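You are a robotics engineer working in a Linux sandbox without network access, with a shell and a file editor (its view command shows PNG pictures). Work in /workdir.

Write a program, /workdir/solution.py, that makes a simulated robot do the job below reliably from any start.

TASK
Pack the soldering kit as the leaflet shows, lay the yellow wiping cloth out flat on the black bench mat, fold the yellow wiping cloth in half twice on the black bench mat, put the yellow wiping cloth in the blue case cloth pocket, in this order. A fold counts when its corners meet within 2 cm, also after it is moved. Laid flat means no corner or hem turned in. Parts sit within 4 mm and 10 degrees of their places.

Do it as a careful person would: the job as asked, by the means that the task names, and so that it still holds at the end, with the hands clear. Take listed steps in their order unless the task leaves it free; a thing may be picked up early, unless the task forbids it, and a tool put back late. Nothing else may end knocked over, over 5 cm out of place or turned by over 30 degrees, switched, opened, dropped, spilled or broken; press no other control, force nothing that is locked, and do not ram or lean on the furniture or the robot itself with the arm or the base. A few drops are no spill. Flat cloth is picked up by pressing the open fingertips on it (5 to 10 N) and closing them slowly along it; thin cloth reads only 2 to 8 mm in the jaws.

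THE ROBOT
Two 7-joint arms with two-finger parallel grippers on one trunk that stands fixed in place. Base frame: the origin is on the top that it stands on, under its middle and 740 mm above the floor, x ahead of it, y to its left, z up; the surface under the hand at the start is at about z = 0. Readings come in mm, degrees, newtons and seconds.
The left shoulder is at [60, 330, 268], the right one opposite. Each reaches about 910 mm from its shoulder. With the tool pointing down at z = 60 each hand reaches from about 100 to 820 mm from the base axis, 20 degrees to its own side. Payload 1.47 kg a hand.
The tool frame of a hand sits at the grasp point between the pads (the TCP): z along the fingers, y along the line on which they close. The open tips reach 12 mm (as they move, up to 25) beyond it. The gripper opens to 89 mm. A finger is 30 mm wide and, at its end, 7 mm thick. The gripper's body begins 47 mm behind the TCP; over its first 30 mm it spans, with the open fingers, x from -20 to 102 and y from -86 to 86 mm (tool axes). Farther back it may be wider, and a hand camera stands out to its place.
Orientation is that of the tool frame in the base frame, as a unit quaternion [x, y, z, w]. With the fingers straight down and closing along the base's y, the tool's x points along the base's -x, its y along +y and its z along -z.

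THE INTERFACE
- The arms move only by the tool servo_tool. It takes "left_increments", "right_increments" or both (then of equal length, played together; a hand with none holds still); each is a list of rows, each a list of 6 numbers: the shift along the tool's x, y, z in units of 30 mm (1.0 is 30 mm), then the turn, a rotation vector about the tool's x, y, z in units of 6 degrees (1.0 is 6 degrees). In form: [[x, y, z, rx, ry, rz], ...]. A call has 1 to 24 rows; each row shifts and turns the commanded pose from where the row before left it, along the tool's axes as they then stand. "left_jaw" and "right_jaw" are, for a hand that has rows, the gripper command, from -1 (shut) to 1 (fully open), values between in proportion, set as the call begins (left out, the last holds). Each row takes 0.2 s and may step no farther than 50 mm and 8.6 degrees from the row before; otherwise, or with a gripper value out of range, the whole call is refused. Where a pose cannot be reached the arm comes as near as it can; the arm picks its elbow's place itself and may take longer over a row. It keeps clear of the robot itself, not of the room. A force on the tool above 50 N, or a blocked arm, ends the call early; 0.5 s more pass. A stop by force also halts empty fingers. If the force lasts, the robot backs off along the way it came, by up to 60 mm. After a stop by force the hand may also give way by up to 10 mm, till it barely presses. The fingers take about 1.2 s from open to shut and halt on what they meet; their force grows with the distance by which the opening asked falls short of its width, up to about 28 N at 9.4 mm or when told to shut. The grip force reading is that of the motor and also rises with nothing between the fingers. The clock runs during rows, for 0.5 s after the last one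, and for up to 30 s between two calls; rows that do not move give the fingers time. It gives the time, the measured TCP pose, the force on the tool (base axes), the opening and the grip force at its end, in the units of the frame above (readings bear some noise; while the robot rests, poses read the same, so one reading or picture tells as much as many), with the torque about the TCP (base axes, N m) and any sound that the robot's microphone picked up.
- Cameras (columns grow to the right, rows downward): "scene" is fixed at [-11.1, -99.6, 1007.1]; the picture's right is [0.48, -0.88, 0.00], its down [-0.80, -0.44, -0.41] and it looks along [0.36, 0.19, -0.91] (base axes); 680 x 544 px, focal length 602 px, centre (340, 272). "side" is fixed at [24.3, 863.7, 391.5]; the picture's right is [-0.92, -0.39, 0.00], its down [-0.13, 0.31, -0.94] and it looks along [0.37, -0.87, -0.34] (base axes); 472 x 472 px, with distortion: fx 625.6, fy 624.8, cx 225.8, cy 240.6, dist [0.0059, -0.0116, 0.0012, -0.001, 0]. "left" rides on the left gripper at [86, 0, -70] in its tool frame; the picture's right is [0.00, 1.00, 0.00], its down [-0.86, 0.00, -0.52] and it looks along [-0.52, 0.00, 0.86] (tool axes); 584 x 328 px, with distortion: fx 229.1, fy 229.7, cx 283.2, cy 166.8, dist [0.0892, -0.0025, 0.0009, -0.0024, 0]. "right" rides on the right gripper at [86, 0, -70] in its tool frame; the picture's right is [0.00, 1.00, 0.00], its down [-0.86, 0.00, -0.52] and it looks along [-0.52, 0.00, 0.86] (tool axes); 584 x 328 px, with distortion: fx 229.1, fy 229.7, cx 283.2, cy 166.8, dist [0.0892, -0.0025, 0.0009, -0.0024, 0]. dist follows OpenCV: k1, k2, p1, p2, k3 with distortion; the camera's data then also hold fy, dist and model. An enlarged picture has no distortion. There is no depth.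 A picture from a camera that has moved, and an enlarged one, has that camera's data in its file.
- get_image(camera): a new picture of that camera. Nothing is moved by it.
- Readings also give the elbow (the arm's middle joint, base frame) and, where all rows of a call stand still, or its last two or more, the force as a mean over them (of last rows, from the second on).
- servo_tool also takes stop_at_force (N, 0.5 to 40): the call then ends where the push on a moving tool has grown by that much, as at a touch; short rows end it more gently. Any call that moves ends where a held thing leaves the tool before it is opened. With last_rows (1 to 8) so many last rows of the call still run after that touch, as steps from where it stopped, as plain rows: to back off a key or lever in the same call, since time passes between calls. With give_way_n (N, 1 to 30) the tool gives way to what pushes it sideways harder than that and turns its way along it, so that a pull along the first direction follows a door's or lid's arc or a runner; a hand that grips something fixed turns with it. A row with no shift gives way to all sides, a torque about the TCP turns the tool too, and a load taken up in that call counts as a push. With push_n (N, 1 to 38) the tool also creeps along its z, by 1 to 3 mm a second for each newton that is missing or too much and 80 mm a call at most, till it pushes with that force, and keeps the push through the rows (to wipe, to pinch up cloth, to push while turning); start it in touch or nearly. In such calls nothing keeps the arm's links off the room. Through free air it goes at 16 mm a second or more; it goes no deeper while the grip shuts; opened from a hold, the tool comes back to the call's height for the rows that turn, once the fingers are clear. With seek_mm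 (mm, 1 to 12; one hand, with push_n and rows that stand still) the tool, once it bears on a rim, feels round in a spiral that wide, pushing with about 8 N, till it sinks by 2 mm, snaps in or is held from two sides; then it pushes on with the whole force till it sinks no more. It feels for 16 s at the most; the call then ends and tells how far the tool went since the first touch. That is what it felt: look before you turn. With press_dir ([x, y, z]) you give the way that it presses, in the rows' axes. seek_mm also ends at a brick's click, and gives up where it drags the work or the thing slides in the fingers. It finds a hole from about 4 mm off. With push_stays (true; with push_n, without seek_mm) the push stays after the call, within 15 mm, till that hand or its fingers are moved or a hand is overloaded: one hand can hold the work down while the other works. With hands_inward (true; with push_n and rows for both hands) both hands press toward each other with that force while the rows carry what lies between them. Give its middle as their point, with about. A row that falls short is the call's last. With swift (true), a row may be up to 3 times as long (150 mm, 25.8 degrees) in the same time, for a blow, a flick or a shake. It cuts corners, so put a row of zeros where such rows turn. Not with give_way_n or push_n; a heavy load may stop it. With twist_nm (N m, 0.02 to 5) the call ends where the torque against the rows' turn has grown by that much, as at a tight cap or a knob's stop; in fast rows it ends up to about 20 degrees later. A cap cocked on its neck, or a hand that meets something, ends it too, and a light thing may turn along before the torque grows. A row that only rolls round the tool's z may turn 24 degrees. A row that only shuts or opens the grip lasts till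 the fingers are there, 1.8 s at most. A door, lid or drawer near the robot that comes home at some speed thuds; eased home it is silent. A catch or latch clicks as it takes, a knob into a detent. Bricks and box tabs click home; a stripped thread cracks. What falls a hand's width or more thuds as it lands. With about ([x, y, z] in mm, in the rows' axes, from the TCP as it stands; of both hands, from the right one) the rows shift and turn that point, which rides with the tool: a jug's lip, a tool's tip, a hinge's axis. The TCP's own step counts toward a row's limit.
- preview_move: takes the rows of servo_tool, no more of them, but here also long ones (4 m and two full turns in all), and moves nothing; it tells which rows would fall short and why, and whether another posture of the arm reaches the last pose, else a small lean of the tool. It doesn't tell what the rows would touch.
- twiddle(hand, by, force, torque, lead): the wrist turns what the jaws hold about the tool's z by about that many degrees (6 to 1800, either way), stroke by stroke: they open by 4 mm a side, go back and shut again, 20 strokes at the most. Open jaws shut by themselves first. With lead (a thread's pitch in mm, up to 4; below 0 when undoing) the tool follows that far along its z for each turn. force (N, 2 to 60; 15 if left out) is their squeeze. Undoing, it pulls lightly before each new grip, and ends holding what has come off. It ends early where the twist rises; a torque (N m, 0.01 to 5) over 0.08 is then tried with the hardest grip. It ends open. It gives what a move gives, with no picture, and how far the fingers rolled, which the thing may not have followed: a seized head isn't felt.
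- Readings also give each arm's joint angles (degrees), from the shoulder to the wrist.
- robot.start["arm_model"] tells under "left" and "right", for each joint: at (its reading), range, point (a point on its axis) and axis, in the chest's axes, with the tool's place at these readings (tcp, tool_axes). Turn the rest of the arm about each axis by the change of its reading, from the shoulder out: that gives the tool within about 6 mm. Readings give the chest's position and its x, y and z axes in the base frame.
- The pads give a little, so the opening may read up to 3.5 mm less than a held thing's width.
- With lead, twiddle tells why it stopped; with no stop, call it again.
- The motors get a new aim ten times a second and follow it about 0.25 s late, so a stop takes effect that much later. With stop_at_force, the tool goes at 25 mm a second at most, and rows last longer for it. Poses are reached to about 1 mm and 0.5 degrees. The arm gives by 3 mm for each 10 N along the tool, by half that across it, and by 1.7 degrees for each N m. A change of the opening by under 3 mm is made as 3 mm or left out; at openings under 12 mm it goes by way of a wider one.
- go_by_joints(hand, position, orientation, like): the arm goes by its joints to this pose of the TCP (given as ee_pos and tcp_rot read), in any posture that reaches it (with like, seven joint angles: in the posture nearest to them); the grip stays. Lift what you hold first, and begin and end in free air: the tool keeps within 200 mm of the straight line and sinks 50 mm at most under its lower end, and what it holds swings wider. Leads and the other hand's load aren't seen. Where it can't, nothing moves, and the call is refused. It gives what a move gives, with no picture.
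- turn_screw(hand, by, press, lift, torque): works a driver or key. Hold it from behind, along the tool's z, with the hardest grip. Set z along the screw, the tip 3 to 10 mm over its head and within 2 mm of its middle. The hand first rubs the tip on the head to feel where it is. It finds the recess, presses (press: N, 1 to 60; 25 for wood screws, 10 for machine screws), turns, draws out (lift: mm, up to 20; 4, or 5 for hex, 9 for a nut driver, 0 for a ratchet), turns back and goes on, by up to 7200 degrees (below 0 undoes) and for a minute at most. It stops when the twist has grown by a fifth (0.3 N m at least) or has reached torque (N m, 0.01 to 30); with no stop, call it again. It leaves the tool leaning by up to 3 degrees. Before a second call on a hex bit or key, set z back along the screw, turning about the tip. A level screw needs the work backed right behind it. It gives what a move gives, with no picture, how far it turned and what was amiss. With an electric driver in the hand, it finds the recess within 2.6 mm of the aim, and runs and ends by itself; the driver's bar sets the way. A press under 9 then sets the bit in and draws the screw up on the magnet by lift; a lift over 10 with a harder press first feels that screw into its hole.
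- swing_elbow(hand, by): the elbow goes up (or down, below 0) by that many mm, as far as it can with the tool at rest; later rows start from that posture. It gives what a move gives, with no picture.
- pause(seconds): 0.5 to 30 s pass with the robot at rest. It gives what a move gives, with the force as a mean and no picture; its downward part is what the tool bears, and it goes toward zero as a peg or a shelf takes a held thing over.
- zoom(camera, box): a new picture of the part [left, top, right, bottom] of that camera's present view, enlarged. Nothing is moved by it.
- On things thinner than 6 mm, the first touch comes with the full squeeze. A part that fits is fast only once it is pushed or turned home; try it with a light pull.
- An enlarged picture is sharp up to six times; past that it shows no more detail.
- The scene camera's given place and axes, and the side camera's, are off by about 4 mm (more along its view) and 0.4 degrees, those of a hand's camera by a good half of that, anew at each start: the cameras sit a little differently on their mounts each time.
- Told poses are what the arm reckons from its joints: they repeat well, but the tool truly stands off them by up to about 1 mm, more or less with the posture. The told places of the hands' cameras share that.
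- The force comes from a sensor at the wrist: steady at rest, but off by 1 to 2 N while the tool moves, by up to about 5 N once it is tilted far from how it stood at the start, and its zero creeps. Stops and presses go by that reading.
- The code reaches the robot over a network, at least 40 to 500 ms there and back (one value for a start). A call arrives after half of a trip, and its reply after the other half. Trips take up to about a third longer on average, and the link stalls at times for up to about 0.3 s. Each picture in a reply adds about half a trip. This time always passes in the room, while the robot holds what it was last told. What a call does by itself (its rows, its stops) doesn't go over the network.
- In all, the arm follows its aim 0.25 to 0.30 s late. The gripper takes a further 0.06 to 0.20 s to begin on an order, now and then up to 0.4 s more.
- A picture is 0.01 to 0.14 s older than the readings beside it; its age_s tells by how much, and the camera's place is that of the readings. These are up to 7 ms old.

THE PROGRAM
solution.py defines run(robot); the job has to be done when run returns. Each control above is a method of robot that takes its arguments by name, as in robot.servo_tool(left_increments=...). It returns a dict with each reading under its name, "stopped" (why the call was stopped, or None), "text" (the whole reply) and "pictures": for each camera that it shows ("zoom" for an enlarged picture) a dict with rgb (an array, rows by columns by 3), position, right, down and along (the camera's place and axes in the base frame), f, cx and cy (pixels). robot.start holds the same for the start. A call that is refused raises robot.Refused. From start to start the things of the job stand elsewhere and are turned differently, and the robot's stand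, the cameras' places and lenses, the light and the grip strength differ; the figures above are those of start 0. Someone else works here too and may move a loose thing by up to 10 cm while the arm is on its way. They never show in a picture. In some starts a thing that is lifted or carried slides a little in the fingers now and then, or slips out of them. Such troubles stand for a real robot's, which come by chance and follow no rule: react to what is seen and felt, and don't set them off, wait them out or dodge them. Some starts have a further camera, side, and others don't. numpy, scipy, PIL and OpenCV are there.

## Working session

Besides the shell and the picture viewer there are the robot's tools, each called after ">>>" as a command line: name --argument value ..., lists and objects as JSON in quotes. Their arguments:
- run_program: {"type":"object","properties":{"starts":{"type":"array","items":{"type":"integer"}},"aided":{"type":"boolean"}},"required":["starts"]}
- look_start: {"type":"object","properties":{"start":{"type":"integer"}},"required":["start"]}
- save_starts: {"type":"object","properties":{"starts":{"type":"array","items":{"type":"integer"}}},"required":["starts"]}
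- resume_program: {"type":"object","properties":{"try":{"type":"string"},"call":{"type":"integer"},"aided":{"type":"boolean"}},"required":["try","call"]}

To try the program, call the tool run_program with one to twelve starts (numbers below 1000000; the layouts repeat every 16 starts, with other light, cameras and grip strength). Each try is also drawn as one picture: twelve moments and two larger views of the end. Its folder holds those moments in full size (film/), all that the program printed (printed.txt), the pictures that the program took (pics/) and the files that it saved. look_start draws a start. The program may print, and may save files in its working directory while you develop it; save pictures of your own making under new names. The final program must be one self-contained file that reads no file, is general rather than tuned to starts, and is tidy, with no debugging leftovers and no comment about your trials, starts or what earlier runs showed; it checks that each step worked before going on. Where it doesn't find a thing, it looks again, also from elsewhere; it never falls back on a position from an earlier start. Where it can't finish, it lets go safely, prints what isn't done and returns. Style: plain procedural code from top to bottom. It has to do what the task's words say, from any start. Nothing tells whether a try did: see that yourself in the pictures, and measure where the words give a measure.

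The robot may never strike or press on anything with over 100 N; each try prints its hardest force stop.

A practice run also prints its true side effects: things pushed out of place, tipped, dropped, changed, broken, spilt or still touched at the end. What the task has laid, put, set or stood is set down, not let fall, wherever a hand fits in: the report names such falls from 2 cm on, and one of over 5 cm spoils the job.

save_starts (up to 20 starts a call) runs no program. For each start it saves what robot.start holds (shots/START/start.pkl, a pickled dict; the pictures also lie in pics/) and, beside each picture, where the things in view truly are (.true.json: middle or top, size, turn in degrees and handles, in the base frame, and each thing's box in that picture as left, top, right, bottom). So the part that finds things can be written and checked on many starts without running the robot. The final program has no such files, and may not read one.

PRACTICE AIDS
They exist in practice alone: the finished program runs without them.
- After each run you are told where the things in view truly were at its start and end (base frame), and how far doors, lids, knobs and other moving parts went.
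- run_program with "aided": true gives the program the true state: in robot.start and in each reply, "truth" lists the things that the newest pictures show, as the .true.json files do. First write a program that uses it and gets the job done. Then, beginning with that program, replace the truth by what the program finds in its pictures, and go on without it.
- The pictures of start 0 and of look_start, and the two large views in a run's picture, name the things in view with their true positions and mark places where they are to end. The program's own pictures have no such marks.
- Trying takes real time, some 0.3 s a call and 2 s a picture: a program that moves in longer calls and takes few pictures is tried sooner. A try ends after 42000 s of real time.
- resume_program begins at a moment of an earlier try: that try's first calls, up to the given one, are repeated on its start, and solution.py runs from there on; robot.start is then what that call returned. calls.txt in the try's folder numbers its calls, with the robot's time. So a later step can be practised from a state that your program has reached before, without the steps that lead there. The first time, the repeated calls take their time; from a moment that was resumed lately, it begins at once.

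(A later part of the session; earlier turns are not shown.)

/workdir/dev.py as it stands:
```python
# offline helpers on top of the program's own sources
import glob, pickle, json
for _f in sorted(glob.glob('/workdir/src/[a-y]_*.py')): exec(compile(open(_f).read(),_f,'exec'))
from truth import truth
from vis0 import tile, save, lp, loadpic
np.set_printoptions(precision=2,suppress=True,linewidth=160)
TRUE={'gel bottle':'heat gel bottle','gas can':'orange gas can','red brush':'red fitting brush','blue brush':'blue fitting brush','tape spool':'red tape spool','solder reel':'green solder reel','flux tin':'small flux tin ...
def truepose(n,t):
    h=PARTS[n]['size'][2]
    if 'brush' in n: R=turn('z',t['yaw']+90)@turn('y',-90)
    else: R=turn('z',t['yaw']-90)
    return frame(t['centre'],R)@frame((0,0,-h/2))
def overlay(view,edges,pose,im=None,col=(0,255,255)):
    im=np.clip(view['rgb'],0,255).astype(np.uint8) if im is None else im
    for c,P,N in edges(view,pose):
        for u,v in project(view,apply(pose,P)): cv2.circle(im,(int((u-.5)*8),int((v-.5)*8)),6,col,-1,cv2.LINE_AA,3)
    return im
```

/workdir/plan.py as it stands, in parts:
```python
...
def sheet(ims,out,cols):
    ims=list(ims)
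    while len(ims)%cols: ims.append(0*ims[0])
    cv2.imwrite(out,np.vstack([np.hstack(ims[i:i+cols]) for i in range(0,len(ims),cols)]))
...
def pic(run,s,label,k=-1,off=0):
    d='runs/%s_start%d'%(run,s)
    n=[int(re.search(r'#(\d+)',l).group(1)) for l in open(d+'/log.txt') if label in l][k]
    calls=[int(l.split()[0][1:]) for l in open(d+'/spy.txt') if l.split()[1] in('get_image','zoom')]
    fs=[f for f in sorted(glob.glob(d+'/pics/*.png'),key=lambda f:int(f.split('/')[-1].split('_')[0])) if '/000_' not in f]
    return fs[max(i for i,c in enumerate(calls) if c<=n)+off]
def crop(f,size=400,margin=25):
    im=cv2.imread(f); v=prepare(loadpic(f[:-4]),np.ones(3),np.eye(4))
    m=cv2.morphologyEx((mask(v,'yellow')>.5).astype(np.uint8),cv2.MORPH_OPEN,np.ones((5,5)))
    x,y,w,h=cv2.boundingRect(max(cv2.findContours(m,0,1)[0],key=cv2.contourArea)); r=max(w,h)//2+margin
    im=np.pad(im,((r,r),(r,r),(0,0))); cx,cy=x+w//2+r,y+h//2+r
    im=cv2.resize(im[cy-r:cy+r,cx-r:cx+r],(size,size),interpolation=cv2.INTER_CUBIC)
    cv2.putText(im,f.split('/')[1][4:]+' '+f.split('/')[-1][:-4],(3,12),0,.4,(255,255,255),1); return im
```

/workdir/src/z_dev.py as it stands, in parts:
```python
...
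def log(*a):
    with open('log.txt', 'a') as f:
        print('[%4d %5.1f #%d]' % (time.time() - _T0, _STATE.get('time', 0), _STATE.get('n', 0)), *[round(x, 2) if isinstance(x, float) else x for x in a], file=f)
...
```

>>> run_program --starts '[0,12,16,28,32,44,48,60,64,76,80,92]' --aided true

```text
start 0: the program ran to its end; ended at 324 s after 139 calls; force stops 0; side effects: none; picture: runs/034_start0/film.png
truly, at the start (base frame, mm): orange gas can middle [416.0, -84.0, 55.0], turned -84.0 degrees; heat gel bottle middle [418.0, 152.0, 40.0], turned -45.0 degrees; red fitting brush middle [262.0, 80.0, 13.0], turned -93.0 degrees; blue fitting brush middle [235.0, 25.0, 13.0], turned -85.0 degrees; small flux tin middle [388.0, 42.0, 18.0], turned 101.0 degrees; green solder reel middle [335.0, 143.0, 23.0], turned 116.0 degrees; red tape spool middle [408.0, -26.0, 14.0], turned -177.0 degrees; brown abrasive block middle [288.0, -53.0, 15.0], turned -81.0 degrees; small olive box middle [221.0, 145.0, 16.0], turned 37.0 degrees; yellow wiping cloth middle [309.0, -221.0, 6.0], its own corners [[175.0, -148.0, 3.0], [168.0, -327.0, 1.0], [441.0, -354.0, 1.0], [446.0, -119.0, 4.0]], 64% lying open; black bench mat top [322.0, 0.0, 2.0], turned 90.0 degrees; blue case cloth pocket top [431.0, 330.0, 4.0], turned 90.0 degrees; soldering kit leaflet middle [595.0, -10.0, 133.0], turned -90.0 degrees; yellow pipe tail middle [363.0, -386.0, 49.0], turned 90.0 degrees; blue pipe tail middle [311.0, -386.0, 49.0], turned 90.0 degrees; blue soldering case middle [345.0, 330.0, 19.0], turned -90.0 degrees
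truly, at the end (base frame, mm): orange gas can middle [240.0, 507.0, 53.0], turned -88.0 degrees; heat gel bottle middle [268.0, 557.0, 38.0], turned -45.0 degrees; red fitting brush middle [446.0, 593.0, 11.0], turned 77.0 degrees; blue fitting brush middle [482.0, 469.0, 11.0], turned -71.0 degrees; small flux tin middle [332.0, 557.0, 16.0], turned 102.0 degrees; green solder reel middle [300.0, 496.0, 21.0], turned 111.0 degrees; red tape spool middle [440.0, 514.0, 12.0], turned 180.0 degrees; brown abrasive block middle [385.0, 554.0, 13.0], turned -61.0 degrees; small olive box middle [363.0, 501.0, 14.0], turned 41.0 degrees; yellow wiping cloth middle [429.0, 339.0, 10.0], its own corners [[494.0, 256.0, 6.0], [503.0, 269.0, 6.0], [501.0, 268.0, 8.0], [493.0, 268.0, 5.0]], 26% lying open; black bench mat top [322.0, 0.0, 2.0], turned 90.0 degrees; blue case cloth pocket top [431.0, 330.0, 4.0], turned 90.0 degrees; manifold leaflet middle [509.0, -670.0, 133.0], turned -90.0 degrees; new cartridge middle [205.0, 665.0, 30.0], turned 90.0 degrees; blue pipe tail middle [311.0, -386.0, 49.0], turned 90.0 degrees; yellow pipe tail middle [363.0, -386.0, 49.0], turned 90.0 degrees

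start 12: the program ran to its end; ended at 332 s after 152 calls; force stops 2, the hardest at 50 N; side effects: none; picture: runs/034_start12/film.png
truly, at the start (base frame, mm): orange gas can middle [455.0, -57.0, 55.0], turned 147.0 degrees; heat gel bottle middle [426.0, 22.0, 40.0], turned 18.0 degrees; red fitting brush middle [281.0, 63.0, 13.0], turned -71.0 degrees; blue fitting brush middle [280.0, 0.0, 13.0], turned -90.0 degrees; small flux tin middle [353.0, -80.0, 18.0], turned 10.0 degrees; green solder reel middle [382.0, 130.0, 23.0], turned -97.0 degrees; red tape spool middle [153.0, -70.0, 14.0], turned 13.0 degrees; brown abrasive block middle [244.0, -71.0, 15.0], turned 41.0 degrees; small olive box middle [214.0, 135.0, 16.0], turned -163.0 degrees; yellow wiping cloth middle [309.0, -221.0, 6.0], its own corners [[175.0, -148.0, 3.0], [168.0, -327.0, 1.0], [441.0, -354.0, 1.0], [446.0, -119.0, 4.0]], 64% lying open; black bench mat top [322.0, 0.0, 2.0], turned 90.0 degrees; blue case cloth pocket top [431.0, 330.0, 4.0], turned 90.0 degrees; yellow pipe tail middle [363.0, -386.0, 49.0], turned 90.0 degrees; blue pipe tail middle [311.0, -386.0, 49.0], turned 90.0 degrees; soldering kit leaflet middle [595.0, -10.0, 133.0], turned -90.0 degrees; red pipe tail middle [259.0, -386.0, 49.0], turned 90.0 degrees
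truly, at the end (base frame, mm): orange gas can middle [172.0, 473.0, 20.0], turned 113.0 degrees; heat gel bottle middle [270.0, 558.0, 38.0], turned 25.0 degrees; red fitting brush middle [470.0, 568.0, 11.0], turned -72.0 degrees; blue fitting brush middle [473.0, 491.0, 26.0], turned -94.0 degrees; small flux tin middle [336.0, 558.0, 16.0], turned 9.0 degrees; green solder reel middle [302.0, 499.0, 21.0], turned -95.0 degrees; red tape spool middle [388.0, 569.0, 12.0], turned -2.0 degrees; brown abrasive block middle [434.0, 499.0, 13.0], turned 39.0 degrees; small olive box middle [369.0, 499.0, 14.0], turned -160.0 degrees; yellow wiping cloth middle [418.0, 341.0, 11.0], its own corners [[478.0, 258.0, 5.0], [477.0, 262.0, 7.0], [484.0, 255.0, 5.0], [483.0, 272.0, 5.0]], 26% lying open; black bench mat top [322.0, 0.0, 2.0], turned 90.0 degrees; blue case cloth pocket top [431.0, 330.0, 4.0], turned 90.0 degrees; manifold leaflet middle [509.0, -670.0, 133.0], turned -90.0 degrees; push-fit stop end middle [194.0, -553.0, 15.0], turned 90.0 degrees; blue pipe tail middle [311.0, -386.0, 49.0], turned 90.0 degrees; yellow pipe tail middle [363.0, -386.0, 49.0], turned 90.0 degrees

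start 16: the program ran to its end; ended at 369 s after 155 calls; force stops 1, the hardest at 50 N; side effects: none; picture: runs/034_start16/film.png
truly, at the start (base frame, mm): orange gas can middle [416.0, -84.0, 55.0], turned -84.0 degrees; heat gel bottle middle [418.0, 152.0, 40.0], turned -45.0 degrees; red fitting brush middle [262.0, 80.0, 13.0], turned -93.0 degrees; blue fitting brush middle [235.0, 25.0, 13.0], turned -85.0 degrees; small flux tin middle [388.0, 42.0, 18.0], turned 101.0 degrees; green solder reel middle [335.0, 143.0, 23.0], turned 116.0 degrees; red tape spool middle [408.0, -26.0, 14.0], turned -177.0 degrees; brown abrasive block middle [288.0, -53.0, 15.0], turned -81.0 degrees; small olive box middle [221.0, 145.0, 16.0], turned 37.0 degrees; yellow wiping cloth middle [309.0, -221.0, 6.0], its own corners [[175.0, -148.0, 3.0], [168.0, -327.0, 1.0], [441.0, -354.0, 1.0], [446.0, -119.0, 4.0]], 64% lying open; black bench mat top [322.0, 0.0, 2.0], turned 90.0 degrees; blue case cloth pocket top [431.0, 330.0, 4.0], turned 90.0 degrees; yellow pipe tail middle [363.0, -386.0, 49.0], turned 90.0 degrees; blue pipe tail middle [311.0, -386.0, 49.0], turned 90.0 degrees; soldering kit leaflet middle [595.0, -10.0, 133.0], turned -90.0 degrees; red pipe tail middle [259.0, -386.0, 49.0], turned 90.0 degrees
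truly, at the end (base frame, mm): orange gas can middle [240.0, 511.0, 53.0], turned -87.0 degrees; heat gel bottle middle [270.0, 551.0, 38.0], turned -54.0 degrees; red fitting brush middle [442.0, 591.0, 11.0], turned 77.0 degrees; blue fitting brush middle [462.0, 524.0, 23.0], turned -62.0 degrees; small flux tin middle [327.0, 563.0, 16.0], turned 102.0 degrees; green solder reel middle [490.0, 488.0, 23.0], turned -163.0 degrees; red tape spool middle [423.0, 510.0, 12.0], turned 177.0 degrees; brown abrasive block middle [385.0, 556.0, 13.0], turned -56.0 degrees; small olive box middle [362.0, 495.0, 14.0], turned 36.0 degrees; yellow wiping cloth middle [412.0, 367.0, 12.0], its own corners [[446.0, 238.0, 5.0], [429.0, 429.0, 17.0], [497.0, 296.0, 5.0], [470.0, 283.0, 8.0]], 28% lying open; black bench mat top [322.0, 0.0, 2.0], turned 90.0 degrees; blue case cloth pocket top [431.0, 330.0, 4.0], turned 90.0 degrees; manifold leaflet middle [509.0, -670.0, 133.0], turned -90.0 degrees; blue pipe tail middle [311.0, -386.0, 49.0], turned 90.0 degrees; yellow pipe tail middle [363.0, -386.0, 49.0], turned 90.0 degrees; push-fit stop end middle [182.0, -606.0, 15.0], turned 90.0 degrees

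start 28: the program ran to its end; ended at 298 s after 137 calls; force stops 1, the hardest at 50 N; side effects: none; picture: runs/034_start28/film.png
truly, at the start (base frame, mm): orange gas can middle [455.0, -57.0, 55.0], turned 147.0 degrees; heat gel bottle middle [426.0, 22.0, 40.0], turned 18.0 degrees; red fitting brush middle [281.0, 63.0, 13.0], turned -71.0 degrees; blue fitting brush middle [280.0, 0.0, 13.0], turned -90.0 degrees; small flux tin middle [353.0, -80.0, 18.0], turned 10.0 degrees; green solder reel middle [382.0, 130.0, 23.0], turned -97.0 degrees; red tape spool middle [153.0, -70.0, 14.0], turned 13.0 degrees; brown abrasive block middle [244.0, -71.0, 15.0], turned 41.0 degrees; small olive box middle [214.0, 135.0, 16.0], turned -163.0 degrees; yellow wiping cloth middle [309.0, -221.0, 6.0], its own corners [[175.0, -148.0, 3.0], [168.0, -327.0, 1.0], [441.0, -354.0, 1.0], [446.0, -119.0, 4.0]], 64% lying open; black bench mat top [322.0, 0.0, 2.0], turned 90.0 degrees; blue case cloth pocket top [431.0, 330.0, 4.0], turned 90.0 degrees; blue soldering case middle [345.0, 330.0, 19.0], turned -90.0 degrees; yellow pipe tail middle [363.0, -386.0, 49.0], turned 90.0 degrees; soldering kit leaflet middle [595.0, -10.0, 133.0], turned -90.0 degrees; blue pipe tail middle [311.0, -386.0, 49.0], turned 90.0 degrees
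truly, at the end (base frame, mm): orange gas can middle [237.0, 504.0, 53.0], turned 151.0 degrees; heat gel bottle middle [269.0, 558.0, 38.0], turned 23.0 degrees; red fitting brush middle [430.0, 582.0, 25.0], turned 104.0 degrees; blue fitting brush middle [498.0, 558.0, 11.0], turned -93.0 degrees; small flux tin middle [341.0, 555.0, 16.0], turned 10.0 degrees; green solder reel middle [297.0, 501.0, 21.0], turned -95.0 degrees; red tape spool middle [381.0, 578.0, 12.0], turned 3.0 degrees; brown abrasive block middle [449.0, 475.0, 16.0], turned 35.0 degrees; small olive box middle [369.0, 493.0, 14.0], turned -172.0 degrees; yellow wiping cloth middle [421.0, 359.0, 11.0], its own corners [[482.0, 292.0, 7.0], [471.0, 267.0, 5.0], [489.0, 270.0, 5.0], [482.0, 292.0, 6.0]], 28% lying open; black bench mat top [322.0, 0.0, 2.0], turned 90.0 degrees; blue case cloth pocket top [431.0, 330.0, 4.0], turned 90.0 degrees; manifold leaflet middle [509.0, -670.0, 133.0], turned -90.0 degrees; new cartridge middle [205.0, 665.0, 30.0], turned 90.0 degrees; push-fit stop end middle [194.0, -553.0, 15.0], turned 90.0 degrees; blue pipe tail middle [311.0, -386.0, 49.0], turned 90.0 degrees

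start 32: the program ran to its end; ended at 352 s after 151 calls; force stops 0; side effects: none; picture: runs/034_start32/film.png
truly, at the start (base frame, mm): orange gas can middle [416.0, -84.0, 55.0], turned -84.0 degrees; heat gel bottle middle [418.0, 152.0, 40.0], turned -45.0 degrees; red fitting brush middle [262.0, 80.0, 13.0], turned -93.0 degrees; blue fitting brush middle [235.0, 25.0, 13.0], turned -85.0 degrees; small flux tin middle [388.0, 42.0, 18.0], turned 101.0 degrees; green solder reel middle [335.0, 143.0, 23.0], turned 116.0 degrees; red tape spool middle [408.0, -26.0, 14.0], turned -177.0 degrees; brown abrasive block middle [288.0, -53.0, 15.0], turned -81.0 degrees; small olive box middle [221.0, 145.0, 16.0], turned 37.0 degrees; yellow wiping cloth middle [309.0, -221.0, 6.0], its own corners [[175.0, -148.0, 3.0], [168.0, -327.0, 1.0], [441.0, -354.0, 1.0], [446.0, -119.0, 4.0]], 64% lying open; black bench mat top [322.0, 0.0, 2.0], turned 90.0 degrees; blue case cloth pocket top [431.0, 330.0, 4.0], turned 90.0 degrees; soldering kit leaflet middle [595.0, -10.0, 133.0], turned -90.0 degrees; yellow pipe tail middle [363.0, -386.0, 49.0], turned 90.0 degrees; blue pipe tail middle [311.0, -386.0, 49.0], turned 90.0 degrees; red pipe tail middle [259.0, -386.0, 49.0], turned 90.0 degrees
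truly, at the end (base frame, mm): orange gas can middle [298.0, 462.0, 20.0], turned 175.0 degrees; heat gel bottle middle [273.0, 564.0, 38.0], turned -39.0 degrees; red fitting brush middle [446.0, 599.0, 11.0], turned 96.0 degrees; blue fitting brush middle [478.0, 582.0, 11.0], turned -82.0 degrees; small flux tin middle [341.0, 548.0, 16.0], turned 95.0 degrees; green solder reel middle [495.0, 512.0, 21.0], turned 116.0 degrees; red tape spool middle [416.0, 464.0, 20.0], turned 78.0 degrees; brown abrasive block middle [386.0, 558.0, 13.0], turned -54.0 degrees; small olive box middle [372.0, 497.0, 14.0], turned 39.0 degrees; yellow wiping cloth middle [409.0, 347.0, 12.0], its own corners [[428.0, 225.0, 32.0], [401.0, 387.0, 8.0], [483.0, 271.0, 8.0], [481.0, 257.0, 11.0]], 29% lying open; black bench mat top [322.0, 0.0, 2.0], turned 90.0 degrees; blue case cloth pocket top [431.0, 330.0, 4.0], turned 90.0 degrees; manifold leaflet middle [509.0, -670.0, 133.0], turned -90.0 degrees; new cartridge middle [205.0, 665.0, 30.0], turned 90.0 degrees; push-fit stop end middle [194.0, -553.0, 15.0], turned 90.0 degrees; blue pipe tail middle [311.0, -386.0, 49.0], turned 90.0 degrees

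start 44: the program ran to its end; ended at 342 s after 148 calls; force stops 1, the hardest at 50 N; side effects: none; picture: runs/034_start44/film.png
truly, at the start (base frame, mm): orange gas can middle [455.0, -57.0, 55.0], turned 147.0 degrees; heat gel bottle middle [426.0, 22.0, 40.0], turned 18.0 degrees; red fitting brush middle [281.0, 63.0, 13.0], turned -71.0 degrees; blue fitting brush middle [280.0, 0.0, 13.0], turned -90.0 degrees; small flux tin middle [353.0, -80.0, 18.0], turned 10.0 degrees; green solder reel middle [382.0, 130.0, 23.0], turned -97.0 degrees; red tape spool middle [153.0, -70.0, 14.0], turned 13.0 degrees; brown abrasive block middle [244.0, -71.0, 15.0], turned 41.0 degrees; small olive box middle [214.0, 135.0, 16.0], turned -163.0 degrees; yellow wiping cloth middle [309.0, -221.0, 6.0], its own corners [[175.0, -148.0, 3.0], [168.0, -327.0, 1.0], [441.0, -354.0, 1.0], [446.0, -119.0, 4.0]], 64% lying open; black bench mat top [322.0, 0.0, 2.0], turned 90.0 degrees; blue case cloth pocket top [431.0, 330.0, 4.0], turned 90.0 degrees; soldering kit leaflet middle [595.0, -10.0, 133.0], turned -90.0 degrees; yellow pipe tail middle [363.0, -386.0, 49.0], turned 90.0 degrees; blue pipe tail middle [311.0, -386.0, 49.0], turned 90.0 degrees; red pipe tail middle [259.0, -386.0, 49.0], turned 90.0 degrees
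truly, at the end (base frame, mm): orange gas can middle [228.0, 508.0, 53.0], turned 142.0 degrees; heat gel bottle middle [266.0, 557.0, 38.0], turned 25.0 degrees; red fitting brush middle [437.0, 556.0, 11.0], turned -47.0 degrees; blue fitting brush middle [488.0, 458.0, 11.0], turned -87.0 degrees; small flux tin middle [331.0, 564.0, 16.0], turned 10.0 degrees; green solder reel middle [303.0, 501.0, 21.0], turned -95.0 degrees; red tape spool middle [395.0, 560.0, 12.0], turned 16.0 degrees; brown abrasive block middle [439.0, 497.0, 13.0], turned 43.0 degrees; small olive box middle [365.0, 489.0, 14.0], turned -172.0 degrees; yellow wiping cloth middle [426.0, 343.0, 10.0], its own corners [[497.0, 263.0, 5.0], [489.0, 261.0, 7.0], [487.0, 258.0, 7.0], [502.0, 283.0, 6.0]], 28% lying open; black bench mat top [322.0, 0.0, 2.0], turned 90.0 degrees; blue case cloth pocket top [431.0, 330.0, 4.0], turned 90.0 degrees; manifold leaflet middle [509.0, -670.0, 133.0], turned -90.0 degrees; new cartridge middle [205.0, 665.0, 30.0], turned 90.0 degrees; blue pipe tail middle [311.0, -386.0, 49.0], turned 90.0 degrees; yellow pipe tail middle [363.0, -386.0, 49.0], turned 90.0 degrees

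start 48: the program ran to its end; ended at 316 s after 148 calls; force stops 0; side effects: none; picture: runs/034_start48/film.png
truly, at the start (base frame, mm): orange gas can middle [416.0, -84.0, 55.0], turned -84.0 degrees; heat gel bottle middle [418.0, 152.0, 40.0], turned -45.0 degrees; red fitting brush middle [262.0, 80.0, 13.0], turned -93.0 degrees; blue fitting brush middle [235.0, 25.0, 13.0], turned -85.0 degrees; small flux tin middle [388.0, 42.0, 18.0], turned 101.0 degrees; green solder reel middle [335.0, 143.0, 23.0], turned 116.0 degrees; red tape spool middle [408.0, -26.0, 14.0], turned -177.0 degrees; brown abrasive block middle [288.0, -53.0, 15.0], turned -81.0 degrees; small olive box middle [221.0, 145.0, 16.0], turned 37.0 degrees; yellow wiping cloth middle [309.0, -221.0, 6.0], its own corners [[175.0, -148.0, 3.0], [168.0, -327.0, 1.0], [441.0, -354.0, 1.0], [446.0, -119.0, 4.0]], 64% lying open; black bench mat top [322.0, 0.0, 2.0], turned 90.0 degrees; blue case cloth pocket top [431.0, 330.0, 4.0], turned 90.0 degrees; soldering kit leaflet middle [595.0, -10.0, 133.0], turned -90.0 degrees; yellow pipe tail middle [363.0, -386.0, 49.0], turned 90.0 degrees; blue pipe tail middle [311.0, -386.0, 49.0], turned 90.0 degrees; blue soldering case middle [345.0, 330.0, 19.0], turned -90.0 degrees
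truly, at the end (base frame, mm): orange gas can middle [236.0, 510.0, 53.0], turned -88.0 degrees; heat gel bottle middle [267.0, 558.0, 38.0], turned -44.0 degrees; red fitting brush middle [451.0, 588.0, 11.0], turned 80.0 degrees; blue fitting brush middle [465.0, 461.0, 11.0], turned 101.0 degrees; small flux tin middle [333.0, 557.0, 61.0], turned 102.0 degrees; green solder reel middle [327.0, 549.0, 23.0], turned 152.0 degrees; red tape spool middle [437.0, 509.0, 12.0], turned -162.0 degrees; brown abrasive block middle [387.0, 555.0, 13.0], turned -57.0 degrees; small olive box middle [497.0, 499.0, 14.0], turned 8.0 degrees; yellow wiping cloth middle [436.0, 367.0, 13.0], its own corners [[380.0, 272.0, 6.0], [384.0, 299.0, 8.0], [383.0, 279.0, 6.0], [348.0, 362.0, 5.0]], 26% lying open; black bench mat top [322.0, 0.0, 2.0], turned 90.0 degrees; blue case cloth pocket top [431.0, 330.0, 4.0], turned 90.0 degrees; manifold leaflet middle [509.0, -670.0, 133.0], turned -90.0 degrees; push-fit stop end middle [194.0, -553.0, 15.0], turned 90.0 degrees; blue pipe tail middle [311.0, -386.0, 49.0], turned 90.0 degrees; yellow pipe tail middle [363.0, -386.0, 49.0], turned 90.0 degrees

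start 60: the program ran to its end; ended at 341 s after 157 calls; force stops 1, the hardest at 50 N; side effects: none; picture: runs/034_start60/film.png
truly, at the start (base frame, mm): orange gas can middle [455.0, -57.0, 55.0], turned 147.0 degrees; heat gel bottle middle [426.0, 22.0, 40.0], turned 18.0 degrees; red fitting brush middle [281.0, 63.0, 13.0], turned -71.0 degrees; blue fitting brush middle [280.0, 0.0, 13.0], turned -90.0 degrees; small flux tin middle [353.0, -80.0, 18.0], turned 10.0 degrees; green solder reel middle [382.0, 130.0, 23.0], turned -97.0 degrees; red tape spool middle [153.0, -70.0, 14.0], turned 13.0 degrees; brown abrasive block middle [244.0, -71.0, 15.0], turned 41.0 degrees; small olive box middle [214.0, 135.0, 16.0], turned -163.0 degrees; yellow wiping cloth middle [309.0, -221.0, 6.0], its own corners [[175.0, -148.0, 3.0], [168.0, -327.0, 1.0], [441.0, -354.0, 1.0], [446.0, -119.0, 4.0]], 64% lying open; black bench mat top [322.0, 0.0, 2.0], turned 90.0 degrees; blue case cloth pocket top [431.0, 330.0, 4.0], turned 90.0 degrees; soldering kit leaflet middle [595.0, -10.0, 133.0], turned -90.0 degrees; blue soldering case middle [345.0, 330.0, 19.0], turned -90.0 degrees; yellow pipe tail middle [363.0, -386.0, 49.0], turned 90.0 degrees; blue pipe tail middle [311.0, -386.0, 49.0], turned 90.0 degrees
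truly, at the end (base frame, mm): orange gas can middle [235.0, 510.0, 53.0], turned 143.0 degrees; heat gel bottle middle [267.0, 557.0, 38.0], turned 23.0 degrees; red fitting brush middle [444.0, 549.0, 11.0], turned -68.0 degrees; blue fitting brush middle [475.0, 494.0, 27.0], turned -94.0 degrees; small flux tin middle [339.0, 554.0, 16.0], turned 6.0 degrees; green solder reel middle [301.0, 499.0, 21.0], turned -96.0 degrees; red tape spool middle [385.0, 567.0, 12.0], turned -19.0 degrees; brown abrasive block middle [434.0, 497.0, 13.0], turned 44.0 degrees; small olive box middle [370.0, 495.0, 14.0], turned -149.0 degrees; yellow wiping cloth middle [436.0, 351.0, 11.0], its own corners [[375.0, 262.0, 9.0], [375.0, 263.0, 7.0], [379.0, 253.0, 6.0], [356.0, 368.0, 5.0]], 28% lying open; black bench mat top [322.0, 0.0, 2.0], turned 90.0 degrees; blue case cloth pocket top [431.0, 330.0, 4.0], turned 90.0 degrees; manifold leaflet middle [509.0, -670.0, 133.0], turned -90.0 degrees; new cartridge middle [205.0, 665.0, 30.0], turned 90.0 degrees; blue pipe tail middle [311.0, -386.0, 49.0], turned 90.0 degrees; push-fit stop end middle [194.0, -553.0, 15.0], turned 90.0 degrees

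start 64: the program ran to its end; ended at 333 s after 156 calls; force stops 0; side effects: none; picture: runs/034_start64/film.png
truly, at the start (base frame, mm): orange gas can middle [416.0, -84.0, 55.0], turned -84.0 degrees; heat gel bottle middle [418.0, 152.0, 40.0], turned -45.0 degrees; red fitting brush middle [262.0, 80.0, 13.0], turned -93.0 degrees; blue fitting brush middle [235.0, 25.0, 13.0], turned -85.0 degrees; small flux tin middle [388.0, 42.0, 18.0], turned 101.0 degrees; green solder reel middle [335.0, 143.0, 23.0], turned 116.0 degrees; red tape spool middle [408.0, -26.0, 14.0], turned -177.0 degrees; brown abrasive block middle [288.0, -53.0, 15.0], turned -81.0 degrees; small olive box middle [221.0, 145.0, 16.0], turned 37.0 degrees; yellow wiping cloth middle [309.0, -221.0, 6.0], its own corners [[175.0, -148.0, 3.0], [168.0, -327.0, 1.0], [441.0, -354.0, 1.0], [446.0, -119.0, 4.0]], 64% lying open; black bench mat top [322.0, 0.0, 2.0], turned 90.0 degrees; blue case cloth pocket top [431.0, 330.0, 4.0], turned 90.0 degrees; soldering kit leaflet middle [595.0, -10.0, 133.0], turned -90.0 degrees; blue soldering case middle [345.0, 330.0, 19.0], turned -90.0 degrees; yellow pipe tail middle [363.0, -386.0, 49.0], turned 90.0 degrees; blue pipe tail middle [311.0, -386.0, 49.0], turned 90.0 degrees
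truly, at the end (base frame, mm): orange gas can middle [286.0, 554.0, 20.0], turned -52.0 degrees; heat gel bottle middle [258.0, 579.0, 38.0], turned -42.0 degrees; red fitting brush middle [624.0, 499.0, 11.0], turned 173.0 degrees; blue fitting brush middle [479.0, 484.0, 11.0], turned -85.0 degrees; small flux tin middle [415.0, 537.0, 16.0], turned 61.0 degrees; green solder reel middle [309.0, 479.0, 23.0], turned 29.0 degrees; red tape spool middle [358.0, 460.0, 20.0], turned 32.0 degrees; brown abrasive block middle [374.0, 584.0, 28.0], turned -53.0 degrees; small olive box middle [367.0, 506.0, 14.0], turned 28.0 degrees; yellow wiping cloth middle [439.0, 354.0, 11.0], its own corners [[388.0, 254.0, 5.0], [374.0, 284.0, 9.0], [379.0, 268.0, 9.0], [465.0, 359.0, 16.0]], 26% lying open; black bench mat top [322.0, 0.0, 2.0], turned 90.0 degrees; blue case cloth pocket top [431.0, 330.0, 4.0], turned 90.0 degrees; manifold leaflet middle [509.0, -670.0, 133.0], turned -90.0 degrees; push-fit stop end middle [194.0, -553.0, 15.0], turned 90.0 degrees; blue pipe tail middle [311.0, -386.0, 49.0], turned 90.0 degrees; yellow pipe tail middle [363.0, -386.0, 49.0], turned 90.0 degrees

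start 76: the program ran to its end; ended at 305 s after 146 calls; force stops 1, the hardest at 50 N; side effects: none; picture: runs/034_start76/film.png
truly, at the start (base frame, mm): orange gas can middle [455.0, -57.0, 55.0], turned 147.0 degrees; heat gel bottle middle [426.0, 22.0, 40.0], turned 18.0 degrees; red fitting brush middle [281.0, 63.0, 13.0], turned -71.0 degrees; blue fitting brush middle [280.0, 0.0, 13.0], turned -90.0 degrees; small flux tin middle [353.0, -80.0, 18.0], turned 10.0 degrees; green solder reel middle [382.0, 130.0, 23.0], turned -97.0 degrees; red tape spool middle [153.0, -70.0, 14.0], turned 13.0 degrees; brown abrasive block middle [244.0, -71.0, 15.0], turned 41.0 degrees; small olive box middle [214.0, 135.0, 16.0], turned -163.0 degrees; yellow wiping cloth middle [309.0, -221.0, 6.0], its own corners [[175.0, -148.0, 3.0], [168.0, -327.0, 1.0], [441.0, -354.0, 1.0], [446.0, -119.0, 4.0]], 64% lying open; black bench mat top [322.0, 0.0, 2.0], turned 90.0 degrees; blue case cloth pocket top [431.0, 330.0, 4.0], turned 90.0 degrees; yellow pipe tail middle [363.0, -386.0, 49.0], turned 90.0 degrees; blue soldering case middle [345.0, 330.0, 19.0], turned -90.0 degrees; blue pipe tail middle [311.0, -386.0, 49.0], turned 90.0 degrees; soldering kit leaflet middle [595.0, -10.0, 133.0], turned -90.0 degrees
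truly, at the end (base frame, mm): orange gas can middle [238.0, 500.0, 53.0], turned 152.0 degrees; heat gel bottle middle [269.0, 558.0, 38.0], turned 23.0 degrees; red fitting brush middle [457.0, 562.0, 11.0], turned -53.0 degrees; blue fitting brush middle [480.0, 497.0, 26.0], turned -89.0 degrees; small flux tin middle [328.0, 562.0, 16.0], turned 7.0 degrees; green solder reel middle [298.0, 497.0, 21.0], turned -96.0 degrees; red tape spool middle [389.0, 557.0, 12.0], turned 15.0 degrees; brown abrasive block middle [447.0, 496.0, 13.0], turned 69.0 degrees; small olive box middle [369.0, 501.0, 14.0], turned -161.0 degrees; yellow wiping cloth middle [446.0, 341.0, 11.0], its own corners [[429.0, 225.0, 22.0], [397.0, 252.0, 12.0], [401.0, 242.0, 11.0], [442.0, 394.0, 15.0]], 28% lying open; black bench mat top [322.0, 0.0, 2.0], turned 90.0 degrees; blue case cloth pocket top [431.0, 330.0, 4.0], turned 90.0 degrees; manifold leaflet middle [509.0, -670.0, 133.0], turned -90.0 degrees; new cartridge middle [205.0, 665.0, 30.0], turned 90.0 degrees; blue pipe tail middle [311.0, -386.0, 49.0], turned 90.0 degrees; yellow pipe tail middle [363.0, -386.0, 49.0], turned 90.0 degrees

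start 80: the program ran to its end; ended at 394 s after 169 calls; force stops 1, the hardest at 50 N; side effects: none; picture: runs/034_start80/film.png
truly, at the start (base frame, mm): orange gas can middle [416.0, -84.0, 55.0], turned -84.0 degrees; heat gel bottle middle [418.0, 152.0, 40.0], turned -45.0 degrees; red fitting brush middle [262.0, 80.0, 13.0], turned -93.0 degrees; blue fitting brush middle [235.0, 25.0, 13.0], turned -85.0 degrees; small flux tin middle [388.0, 42.0, 18.0], turned 101.0 degrees; green solder reel middle [335.0, 143.0, 23.0], turned 116.0 degrees; red tape spool middle [408.0, -26.0, 14.0], turned -177.0 degrees; brown abrasive block middle [288.0, -53.0, 15.0], turned -81.0 degrees; small olive box middle [221.0, 144.0, 16.0], turned 37.0 degrees; yellow wiping cloth middle [309.0, -221.0, 6.0], its own corners [[175.0, -148.0, 3.0], [167.0, -327.0, 1.0], [441.0, -354.0, 1.0], [446.0, -120.0, 4.0]], 64% lying open; black bench mat top [322.0, 0.0, 2.0], turned 90.0 degrees; blue case cloth pocket top [431.0, 330.0, 4.0], turned 90.0 degrees; soldering kit leaflet middle [595.0, -10.0, 133.0], turned -90.0 degrees; yellow pipe tail middle [363.0, -386.0, 49.0], turned 90.0 degrees; blue pipe tail middle [311.0, -386.0, 49.0], turned 90.0 degrees; blue soldering case middle [345.0, 330.0, 19.0], turned -90.0 degrees
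truly, at the end (base frame, mm): orange gas can middle [233.0, 499.0, 53.0], turned -88.0 degrees; heat gel bottle middle [271.0, 557.0, 38.0], turned -45.0 degrees; red fitting brush middle [442.0, 578.0, 11.0], turned -103.0 degrees; blue fitting brush middle [476.0, 502.0, 32.0], turned -85.0 degrees; small flux tin middle [345.0, 533.0, 16.0], turned 106.0 degrees; green solder reel middle [295.0, 496.0, 21.0], turned 109.0 degrees; red tape spool middle [476.0, 502.0, 12.0], turned 178.0 degrees; brown abrasive block middle [383.0, 553.0, 13.0], turned -56.0 degrees; small olive box middle [376.0, 480.0, 16.0], turned 37.0 degrees; yellow wiping cloth middle [442.0, 362.0, 11.0], its own corners [[400.0, 237.0, 5.0], [378.0, 295.0, 10.0], [384.0, 279.0, 11.0], [467.0, 432.0, 45.0]], 28% lying open; black bench mat top [322.0, 0.0, 2.0], turned 90.0 degrees; blue case cloth pocket top [431.0, 330.0, 4.0], turned 90.0 degrees; manifold leaflet middle [509.0, -670.0, 133.0], turned -90.0 degrees; new cartridge middle [205.0, 665.0, 30.0], turned 90.0 degrees; push-fit stop end middle [194.0, -553.0, 15.0], turned 90.0 degrees; blue pipe tail middle [311.0, -386.0, 49.0], turned 90.0 degrees

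start 92: the program ran to its end; ended at 372 s after 171 calls; force stops 1, the hardest at 50 N; side effects: none; picture: runs/034_start92/film.png
truly, at the start (base frame, mm): orange gas can middle [455.0, -57.0, 55.0], turned 147.0 degrees; heat gel bottle middle [426.0, 22.0, 40.0], turned 18.0 degrees; red fitting brush middle [281.0, 63.0, 13.0], turned -71.0 degrees; blue fitting brush middle [280.0, 0.0, 13.0], turned -90.0 degrees; small flux tin middle [353.0, -80.0, 18.0], turned 10.0 degrees; green solder reel middle [382.0, 130.0, 23.0], turned -97.0 degrees; red tape spool middle [153.0, -70.0, 14.0], turned 13.0 degrees; brown abrasive block middle [244.0, -71.0, 15.0], turned 41.0 degrees; small olive box middle [214.0, 135.0, 16.0], turned -163.0 degrees; yellow wiping cloth middle [309.0, -221.0, 6.0], its own corners [[175.0, -148.0, 3.0], [168.0, -327.0, 1.0], [441.0, -354.0, 1.0], [446.0, -119.0, 4.0]], 64% lying open; black bench mat top [322.0, 0.0, 2.0], turned 90.0 degrees; blue case cloth pocket top [431.0, 330.0, 4.0], turned 90.0 degrees; yellow pipe tail middle [363.0, -386.0, 49.0], turned 90.0 degrees; blue pipe tail middle [311.0, -386.0, 49.0], turned 90.0 degrees; soldering kit leaflet middle [595.0, -10.0, 133.0], turned -90.0 degrees; red pipe tail middle [259.0, -386.0, 49.0], turned 90.0 degrees
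truly, at the end (base frame, mm): orange gas can middle [239.0, 500.0, 53.0], turned 149.0 degrees; heat gel bottle middle [271.0, 558.0, 38.0], turned 25.0 degrees; red fitting brush middle [479.0, 590.0, 11.0], turned -92.0 degrees; blue fitting brush middle [479.0, 459.0, 11.0], turned 98.0 degrees; small flux tin middle [337.0, 551.0, 16.0], turned 10.0 degrees; green solder reel middle [302.0, 495.0, 21.0], turned -95.0 degrees; red tape spool middle [389.0, 565.0, 21.0], turned 57.0 degrees; brown abrasive block middle [435.0, 501.0, 13.0], turned 44.0 degrees; small olive box middle [368.0, 499.0, 14.0], turned -163.0 degrees; yellow wiping cloth middle [434.0, 355.0, 10.0], its own corners [[370.0, 260.0, 7.0], [373.0, 276.0, 7.0], [376.0, 271.0, 6.0], [429.0, 343.0, 16.0]], 26% lying open; black bench mat top [322.0, 0.0, 2.0], turned 90.0 degrees; blue case cloth pocket top [431.0, 330.0, 4.0], turned 90.0 degrees; manifold leaflet middle [509.0, -670.0, 133.0], turned -90.0 degrees; new cartridge middle [205.0, 665.0, 30.0], turned 90.0 degrees; blue pipe tail middle [311.0, -386.0, 49.0], turned 90.0 degrees; yellow pipe tail middle [363.0, -386.0, 49.0], turned 90.0 degrees
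```

```bash
cd /workdir; cat > cl3.sh <<'E'
#!/bin/sh
r=$1; shift
for s in "$@"; do echo "== $s"; grep -v -e calibrate -e rewinding -e '] start' -e '] dragged' -e '  mid' -e 'pinched 38 False 0 \[(2\.[0-9], 2[0-9.]*), (2' ${X:+-e "$X"} runs/${r}_start$s/log.txt | sed -e "s/array//g; s/  */ /g; s/[{}']//g; s/^\[[^]]*\] *//; s/, /,/g; s/ extra 0//; s/False 0 //; s/\(pinched[^]]*\]\).*/\1/; s/\.0 / /g; s/\],\[/|/g; s/\[\[//; s/\]\]//; s/ d \[.*//" | cut -c1-${W:-150}; done
E
chmod +x cl3.sh; X=hanging ./cl3.sh 034 0 12 16 28 32 44
```

```text
== 0
pinched 38 False 1 [(2.4,27.9),(2.4,19.4)]
held 431 186,176,3|179,-145,3|430,-166,17|432,166,21 top 33 open 0.94
LAID 186,176,3|179,-145,3|445,-166,4|449,166,4 top 15 open 0.98
pinched 41 False 2 [(2.4,22.9),(2.4,20.0)]
FOLD1 W 41 426,179,3|428,-154,3|427,-167,3|423,168,6 top 17 open 0.52
pinched 44 [(4.0,27.6)]
trailing 448,-153,9|447,109,63|447,109,67|424,-135,4 top 85 open 0.43
held -124 448,-156,3|445,-149,6|438,-151,12|424,-135,3 top 42 open 0.25
FOLD2 U W 44 drop 18 448,-156,3|453,-151,3|449,-156,4|424,-135,3 top 31 open 0.26
pinched 48 [(3.2,27.8)]
dragged 3.2 495,256,6|503,270,7|501,268,8|493,268,5 top 49 open 0.24
STOWED W 48 h 62 494,256,6|503,269,6|501,268,8|493,268,5 top 40 open 0.26
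== 12
held 431 189,170,3|179,-150,3|432,-167,19|433,165,22 top 35 open 0.95
LAID 189,170,3|179,-150,3|449,-168,3|450,166,4 top 16 open 0.97
SQUARED 18 188,170,4|179,-165,3|449,-168,3|447,166,3 top 15 open 0.99
pinched 48 False 1 [(2.5,23.7),(2.5,15.8)]
FOLD1 W 48 426,176,3|429,-162,3|431,-167,3|428,170,3 top 17 open 0.52
pinched 50 False 1 [(3.2,24.0)]
trailing 437,-141,6|430,118,63|437,108,65|445,-135,8 top 92 open 0.43
held -118 438,-141,7|431,-139,16|430,-147,11|445,-135,9 top 47 open 0.25
FOLD2 U W 50 drop 18 439,-141,4|440,-140,6|437,-149,3|446,-136,3 top 39 open 0.27
pinched 48 False 1 [(3.5,23.9)]
dragged 3.5 478,258,5|477,263,7|484,255,5|483,272,5 top 59 open 0.23
STOWED W 48 h 80 478,258,5|477,262,7|484,255,5|483,272,5 top 35 open 0.26
== 16
held 431 188,174,4|179,-146,3|431,-167,19|431,167,19 top 32 open 0.93
LAID 188,174,3|182,-149,3|452,-168,3|451,165,5 top 15 open 0.98
SQUARED 28 180,161,4|183,-176,3|452,-170,3|447,164,3 top 14 open 1
pinched 56 False 2 [(2.3,21.2),(2.3,27.1)]
FOLD1 W 56 425,179,3|431,-161,3|433,-166,4|432,168,3 top 20 open 0.52
pinched 44 False 1 [(2.3,28.2)]
trailing 394,-118,3|398,14,11|433,117,88|413,-143,10 top 90 open 0.4
held -110 394,-118,3|394,0,14|437,-133,39|413,-143,9 top 51 open 0.27
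FOLD2 U W 44 drop 26 394,-118,3|394,1,14|441,-138,3|414,-143,8 top 34 open 0.27
pinched 58 [(7.9,24.7)]
dragged 7.9 447,240,5|433,392,38|496,296,5|470,286,8 top 63 open 0.24
STOWED W 58 h 62 446,238,5|429,429,17|497,296,5|470,283,8 top 37 open 0.28
== 28
held 431 180,169,3|178,-151,3|431,-168,18|430,165,19 top 33 open 0.94
LAID 180,170,3|178,-151,3|447,-167,3|446,168,5 top 17 open 0.99
pinched 48 False 1 [(2.4,21.5),(3.1,10.1)]
FOLD1 W 48 424,188,3|412,-147,3|434,-148,3|430,184,3 top 27 open 0.54
pinched 50 [(5.9,13.4)]
trailing 458,-143,9|419,117,67|440,104,76|460,-136,7 top 98 open 0.44
held -119 458,-143,8|419,-145,29|433,-155,26|460,-136,7 top 49 open 0.26
FOLD2 U W 50 drop 26 458,-143,3|425,-161,3|439,-160,5|460,-137,3 top 28 open 0.28
pinched 58 [(6.3,16.5)]
dragged 5.9 482,292,7|471,268,5|489,270,5|482,292,6 top 54 open 0.24
STOWED W 58 h 80 482,292,7|471,267,5|489,270,5|482,292,6 top 35 open 0.28
== 32
held 431 186,166,4|178,-150,3|431,-169,19|432,164,20 top 33 open 0.93
LAID 185,166,4|178,-150,3|448,-170,3|450,166,4 top 15 open 0.98
SQUARED 18 184,167,3|178,-166,3|448,-170,3|448,166,3 top 14 open 1
pinched 56 False 2 [(2.3,22.2),(2.9,26.1)]
FOLD1 W 56 432,169,3|415,-168,3|414,-177,4|437,159,3 top 18 open 0.51
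pinched 44 [(3.2,28.1)]
trailing 415,-123,3|383,-3,7|425,116,86|455,-140,11 top 91 open 0.41
held -111 415,-123,3|377,-20,6|429,-134,53|456,-140,10 top 56 open 0.25
FOLD2 U W 44 drop 34 415,-123,3|376,-21,6|434,-149,4|456,-140,10 top 45 open 0.26
pinched 48 [(7.5,21.9)]
dragged 7.5 428,225,33|402,383,18|483,273,8|482,258,10 top 63 open 0.25
STOWED W 48 h 62 428,225,32|401,387,8|483,271,8|481,257,11 top 41 open 0.29
== 44
held 431 190,172,3|179,-148,3|432,-169,20|431,166,20 top 33 open 0.91
LAID 190,172,3|179,-148,3|450,-170,3|449,165,4 top 17 open 0.97
SQUARED 28 181,162,4|180,-173,3|450,-172,3|444,163,3 top 14 open 1
pinched 41 False 2 [(2.4,19.8),(2.4,23.4)]
FOLD1 W 41 426,177,3|427,-160,3|428,-167,4|423,170,5 top 17 open 0.52
pinched 50 [(3.6,11.1)]
trailing 459,-149,4|433,105,64|429,104,66|465,-133,5 top 90 open 0.44
held -121 459,-149,4|439,-148,30|426,-154,31|465,-133,5 top 61 open 0.25
FOLD2 U W 50 drop 34 459,-149,3|450,-157,3|443,-167,7|465,-133,5 top 30 open 0.27
pinched 48 [(3.2,26.8)]
dragged 3.2 497,264,5|489,261,7|487,259,7|502,284,6 top 56 open 0.24
STOWED W 48 h 80 497,263,5|489,261,7|487,258,7|502,283,6 top 36 open 0.28
```

```bash
cd /workdir; X='held 431' ./cl3.sh 034 48 60 64 76 80 92
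```

```text
== 48
LAID 181,170,5|179,-151,3|448,-168,3|448,169,3 top 14 open 0.99
pinched 36 [(2.3,27.7)]
MARKED 187,174,5|179,-151,3|448,-167,3|444,167,4 top 17 open 0.97
pinched 56 [(2.3,27.8),(2.7,27.6)]
FOLD1 W 56 290,169,5|312,-162,11|310,-174,12|293,161,4 top 23 open 0.5
pinched 32 [(2.3,28.0)]
held -153 321,-175,5|307,-155,10|309,-174,11|271,-76,3 top 38 open 0.27
FOLD2 P W 32 312,-186,3|307,-155,8|307,-174,6|272,-82,3 top 34 open 0.28
pinched 58 [(6.2,14.7)]
dragged 5.9 380,273,6|384,301,8|383,280,6|350,365,5 top 62 open 0.21
STOWED W 58 h 62 380,272,6|384,299,8|383,279,6|348,362,5 top 42 open 0.26
== 60
LAID 184,170,4|179,-149,3|448,-168,3|447,168,6 top 17 open 0.99
SQUARED 18 185,170,8|179,-164,3|448,-168,3|445,168,5 top 16 open 1
pinched 36 [(2.5,27.9)]
MARKED 185,170,7|179,-164,3|448,-168,3|438,165,4 top 17 open 0.98
pinched 41 False 2 [(2.5,23.6),(2.5,19.5)]
FOLD1 W 41 297,173,8|300,-164,10|302,-171,9|300,165,5 top 18 open 0.5
pinched 38 [(11.2,28.0)]
held -145 302,-159,40|296,-162,9|301,-171,8|272,-53,3 top 42 open 0.29
FOLD2 P W 38 299,-172,5|296,-162,5|300,-171,3|273,-53,3 top 39 open 0.29
pinched 58 False 1 [(5.0,3.9)]
dragged 5 375,262,9|375,263,7|379,253,6|358,372,5 top 53 open 0.23
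STOWED W 58 h 80 375,262,9|375,263,7|379,253,6|356,368,5 top 35 open 0.28
== 64
pinched 38 [(2.4,19.7),(2.4,20.0)]
LAID 186,176,3|179,-148,3|449,-166,3|449,169,3 top 14 open 0.99
SQUARED 28 178,165,4|181,-172,3|449,-167,3|447,167,3 top 15 open 1
pinched 36 [(2.4,19.7)]
MARKED 178,165,4|181,-171,3|449,-167,3|437,167,5 top 17 open 0.98
pinched 48 False 1 [(2.4,19.4),(2.4,20.0)]
FOLD1 W 48 294,172,5|292,-162,7|295,-168,6|299,167,3 top 19 open 0.5
pinched 32 [(2.4,20.3)]
held -148 310,-177,14|291,-158,8|296,-168,8|385,-89,13 top 36 open 0.25
FOLD2 P W 32 306,-182,3|291,-158,7|295,-168,6|384,-85,12 top 30 open 0.27
pinched 48 [(6.8,15.2)]
dragged 6.8 386,260,5|372,291,9|376,275,9|466,362,16 top 56 open 0.22
STOWED W 48 h 62 388,254,5|374,284,9|379,268,9|465,359,16 top 38 open 0.26
== 76
LAID 180,173,3|179,-149,3|448,-165,3|446,170,4 top 14 open 0.99
pinched 36 [(2.4,20.6)]
MARKED 184,176,3|179,-149,3|447,-165,3|440,170,6 top 18 open 0.99
pinched 41 False 2 [(2.4,14.9),(2.4,16.0)]
FOLD1 W 41 301,178,5|295,-155,11|298,-168,10|307,168,4 top 15 open 0.52
pinched 38 [(9.9,20.3)]
held -144 329,-179,28|294,-152,10|298,-168,9|356,-23,35 top 36 open 0.28
FOLD2 P W 38 316,-195,1|293,-152,10|297,-168,9|357,-21,30 top 35 open 0.29
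pinched 48 False 1 [(3.2,20.8)]
dragged 3.2 429,225,23|397,252,13|401,242,12|437,392,26 top 52 open 0.25
STOWED W 48 h 80 429,225,22|397,252,12|401,242,11|442,394,15 top 38 open 0.28
== 80
LAID 181,169,4|179,-149,3|446,-167,3|448,167,3 top 15 open 0.99
SQUARED 18 182,170,6|178,-164,3|446,-167,3|447,167,3 top 14 open 0.99
pinched 48 False 1 [(2.3,27.2),(2.3,28.0)]
FOLD1 W 48 292,174,5|292,-161,7|295,-166,7|296,168,3 top 17 open 0.5
pinched 44 [(2.3,27.4)]
held -137 298,-139,7|289,-149,5|297,-165,7|390,13,18 top 34 open 0.27
FOLD2 C 316,-207,30|290,-149,8|298,-165,9|390,13,17 top 38 open 0.29
IRONED 319,-218,5|290,-149,8|298,-165,9|395,-5,32 top 37 open 0.29
repair 3.9
REPAIRED 318,-215,1|291,-149,9|299,-165,9|392,-6,27 top 34 open 0.29
pinched 58 [(4.8,28.1)]
dragged 4.8 400,237,5|378,297,10|383,280,10|467,387,71 top 71 open 0.24
STOWED W 58 h 62 400,237,5|378,295,10|384,279,11|467,432,45 top 45 open 0.28
== 92
LAID 180,171,3|180,-150,3|449,-166,3|448,171,4 top 15 open 0.99
SQUARED 28 174,159,5|180,-177,3|451,-169,3|445,166,3 top 14 open 1
pinched 56 False 1 [(3.1,12.7),(2.9,26.1)]
FOLD1 W 56 295,167,4|303,-168,9|309,-168,7|309,172,4 top 25 open 0.5
pinched 44 [(4.8,27.8)]
held -136 309,-111,34|302,-165,8|308,-166,7|324,-118,31 top 46 open 0.24
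FOLD2 C 300,-190,3|301,-165,5|308,-166,4|355,-107,22 top 27 open 0.27
IRONED 299,-190,3|301,-165,5|308,-166,4|365,-109,11 top 26 open 0.27
repair 7.9
REPAIRED 299,-190,3|301,-165,5|308,-166,4|360,-118,13 top 26 open 0.27
pinched 58 False 1 [(9.1,24.8)]
dragged 9.1 370,261,7|373,277,7|376,272,6|429,344,16 top 57 open 0.21
STOWED W 58 h 80 370,260,7|373,276,7|376,271,6|429,343,16 top 31 open 0.26
```

```bash
cd /workdir; python3 - <<'E'
from plan import *
ims=[]
for s in (0,12,28,44): ims.append(crop(pic('034',s,'FOLD2'),330))
for s in (0,12,28,44): ims.append(crop(pic('034',s,'STOWED'),330))
for s in (48,60,64,80): ims.append(crop(pic('034',s,'FOLD2'),330))
sheet(ims,'v/a1.png',4)
E
```

```text
(no output)
```

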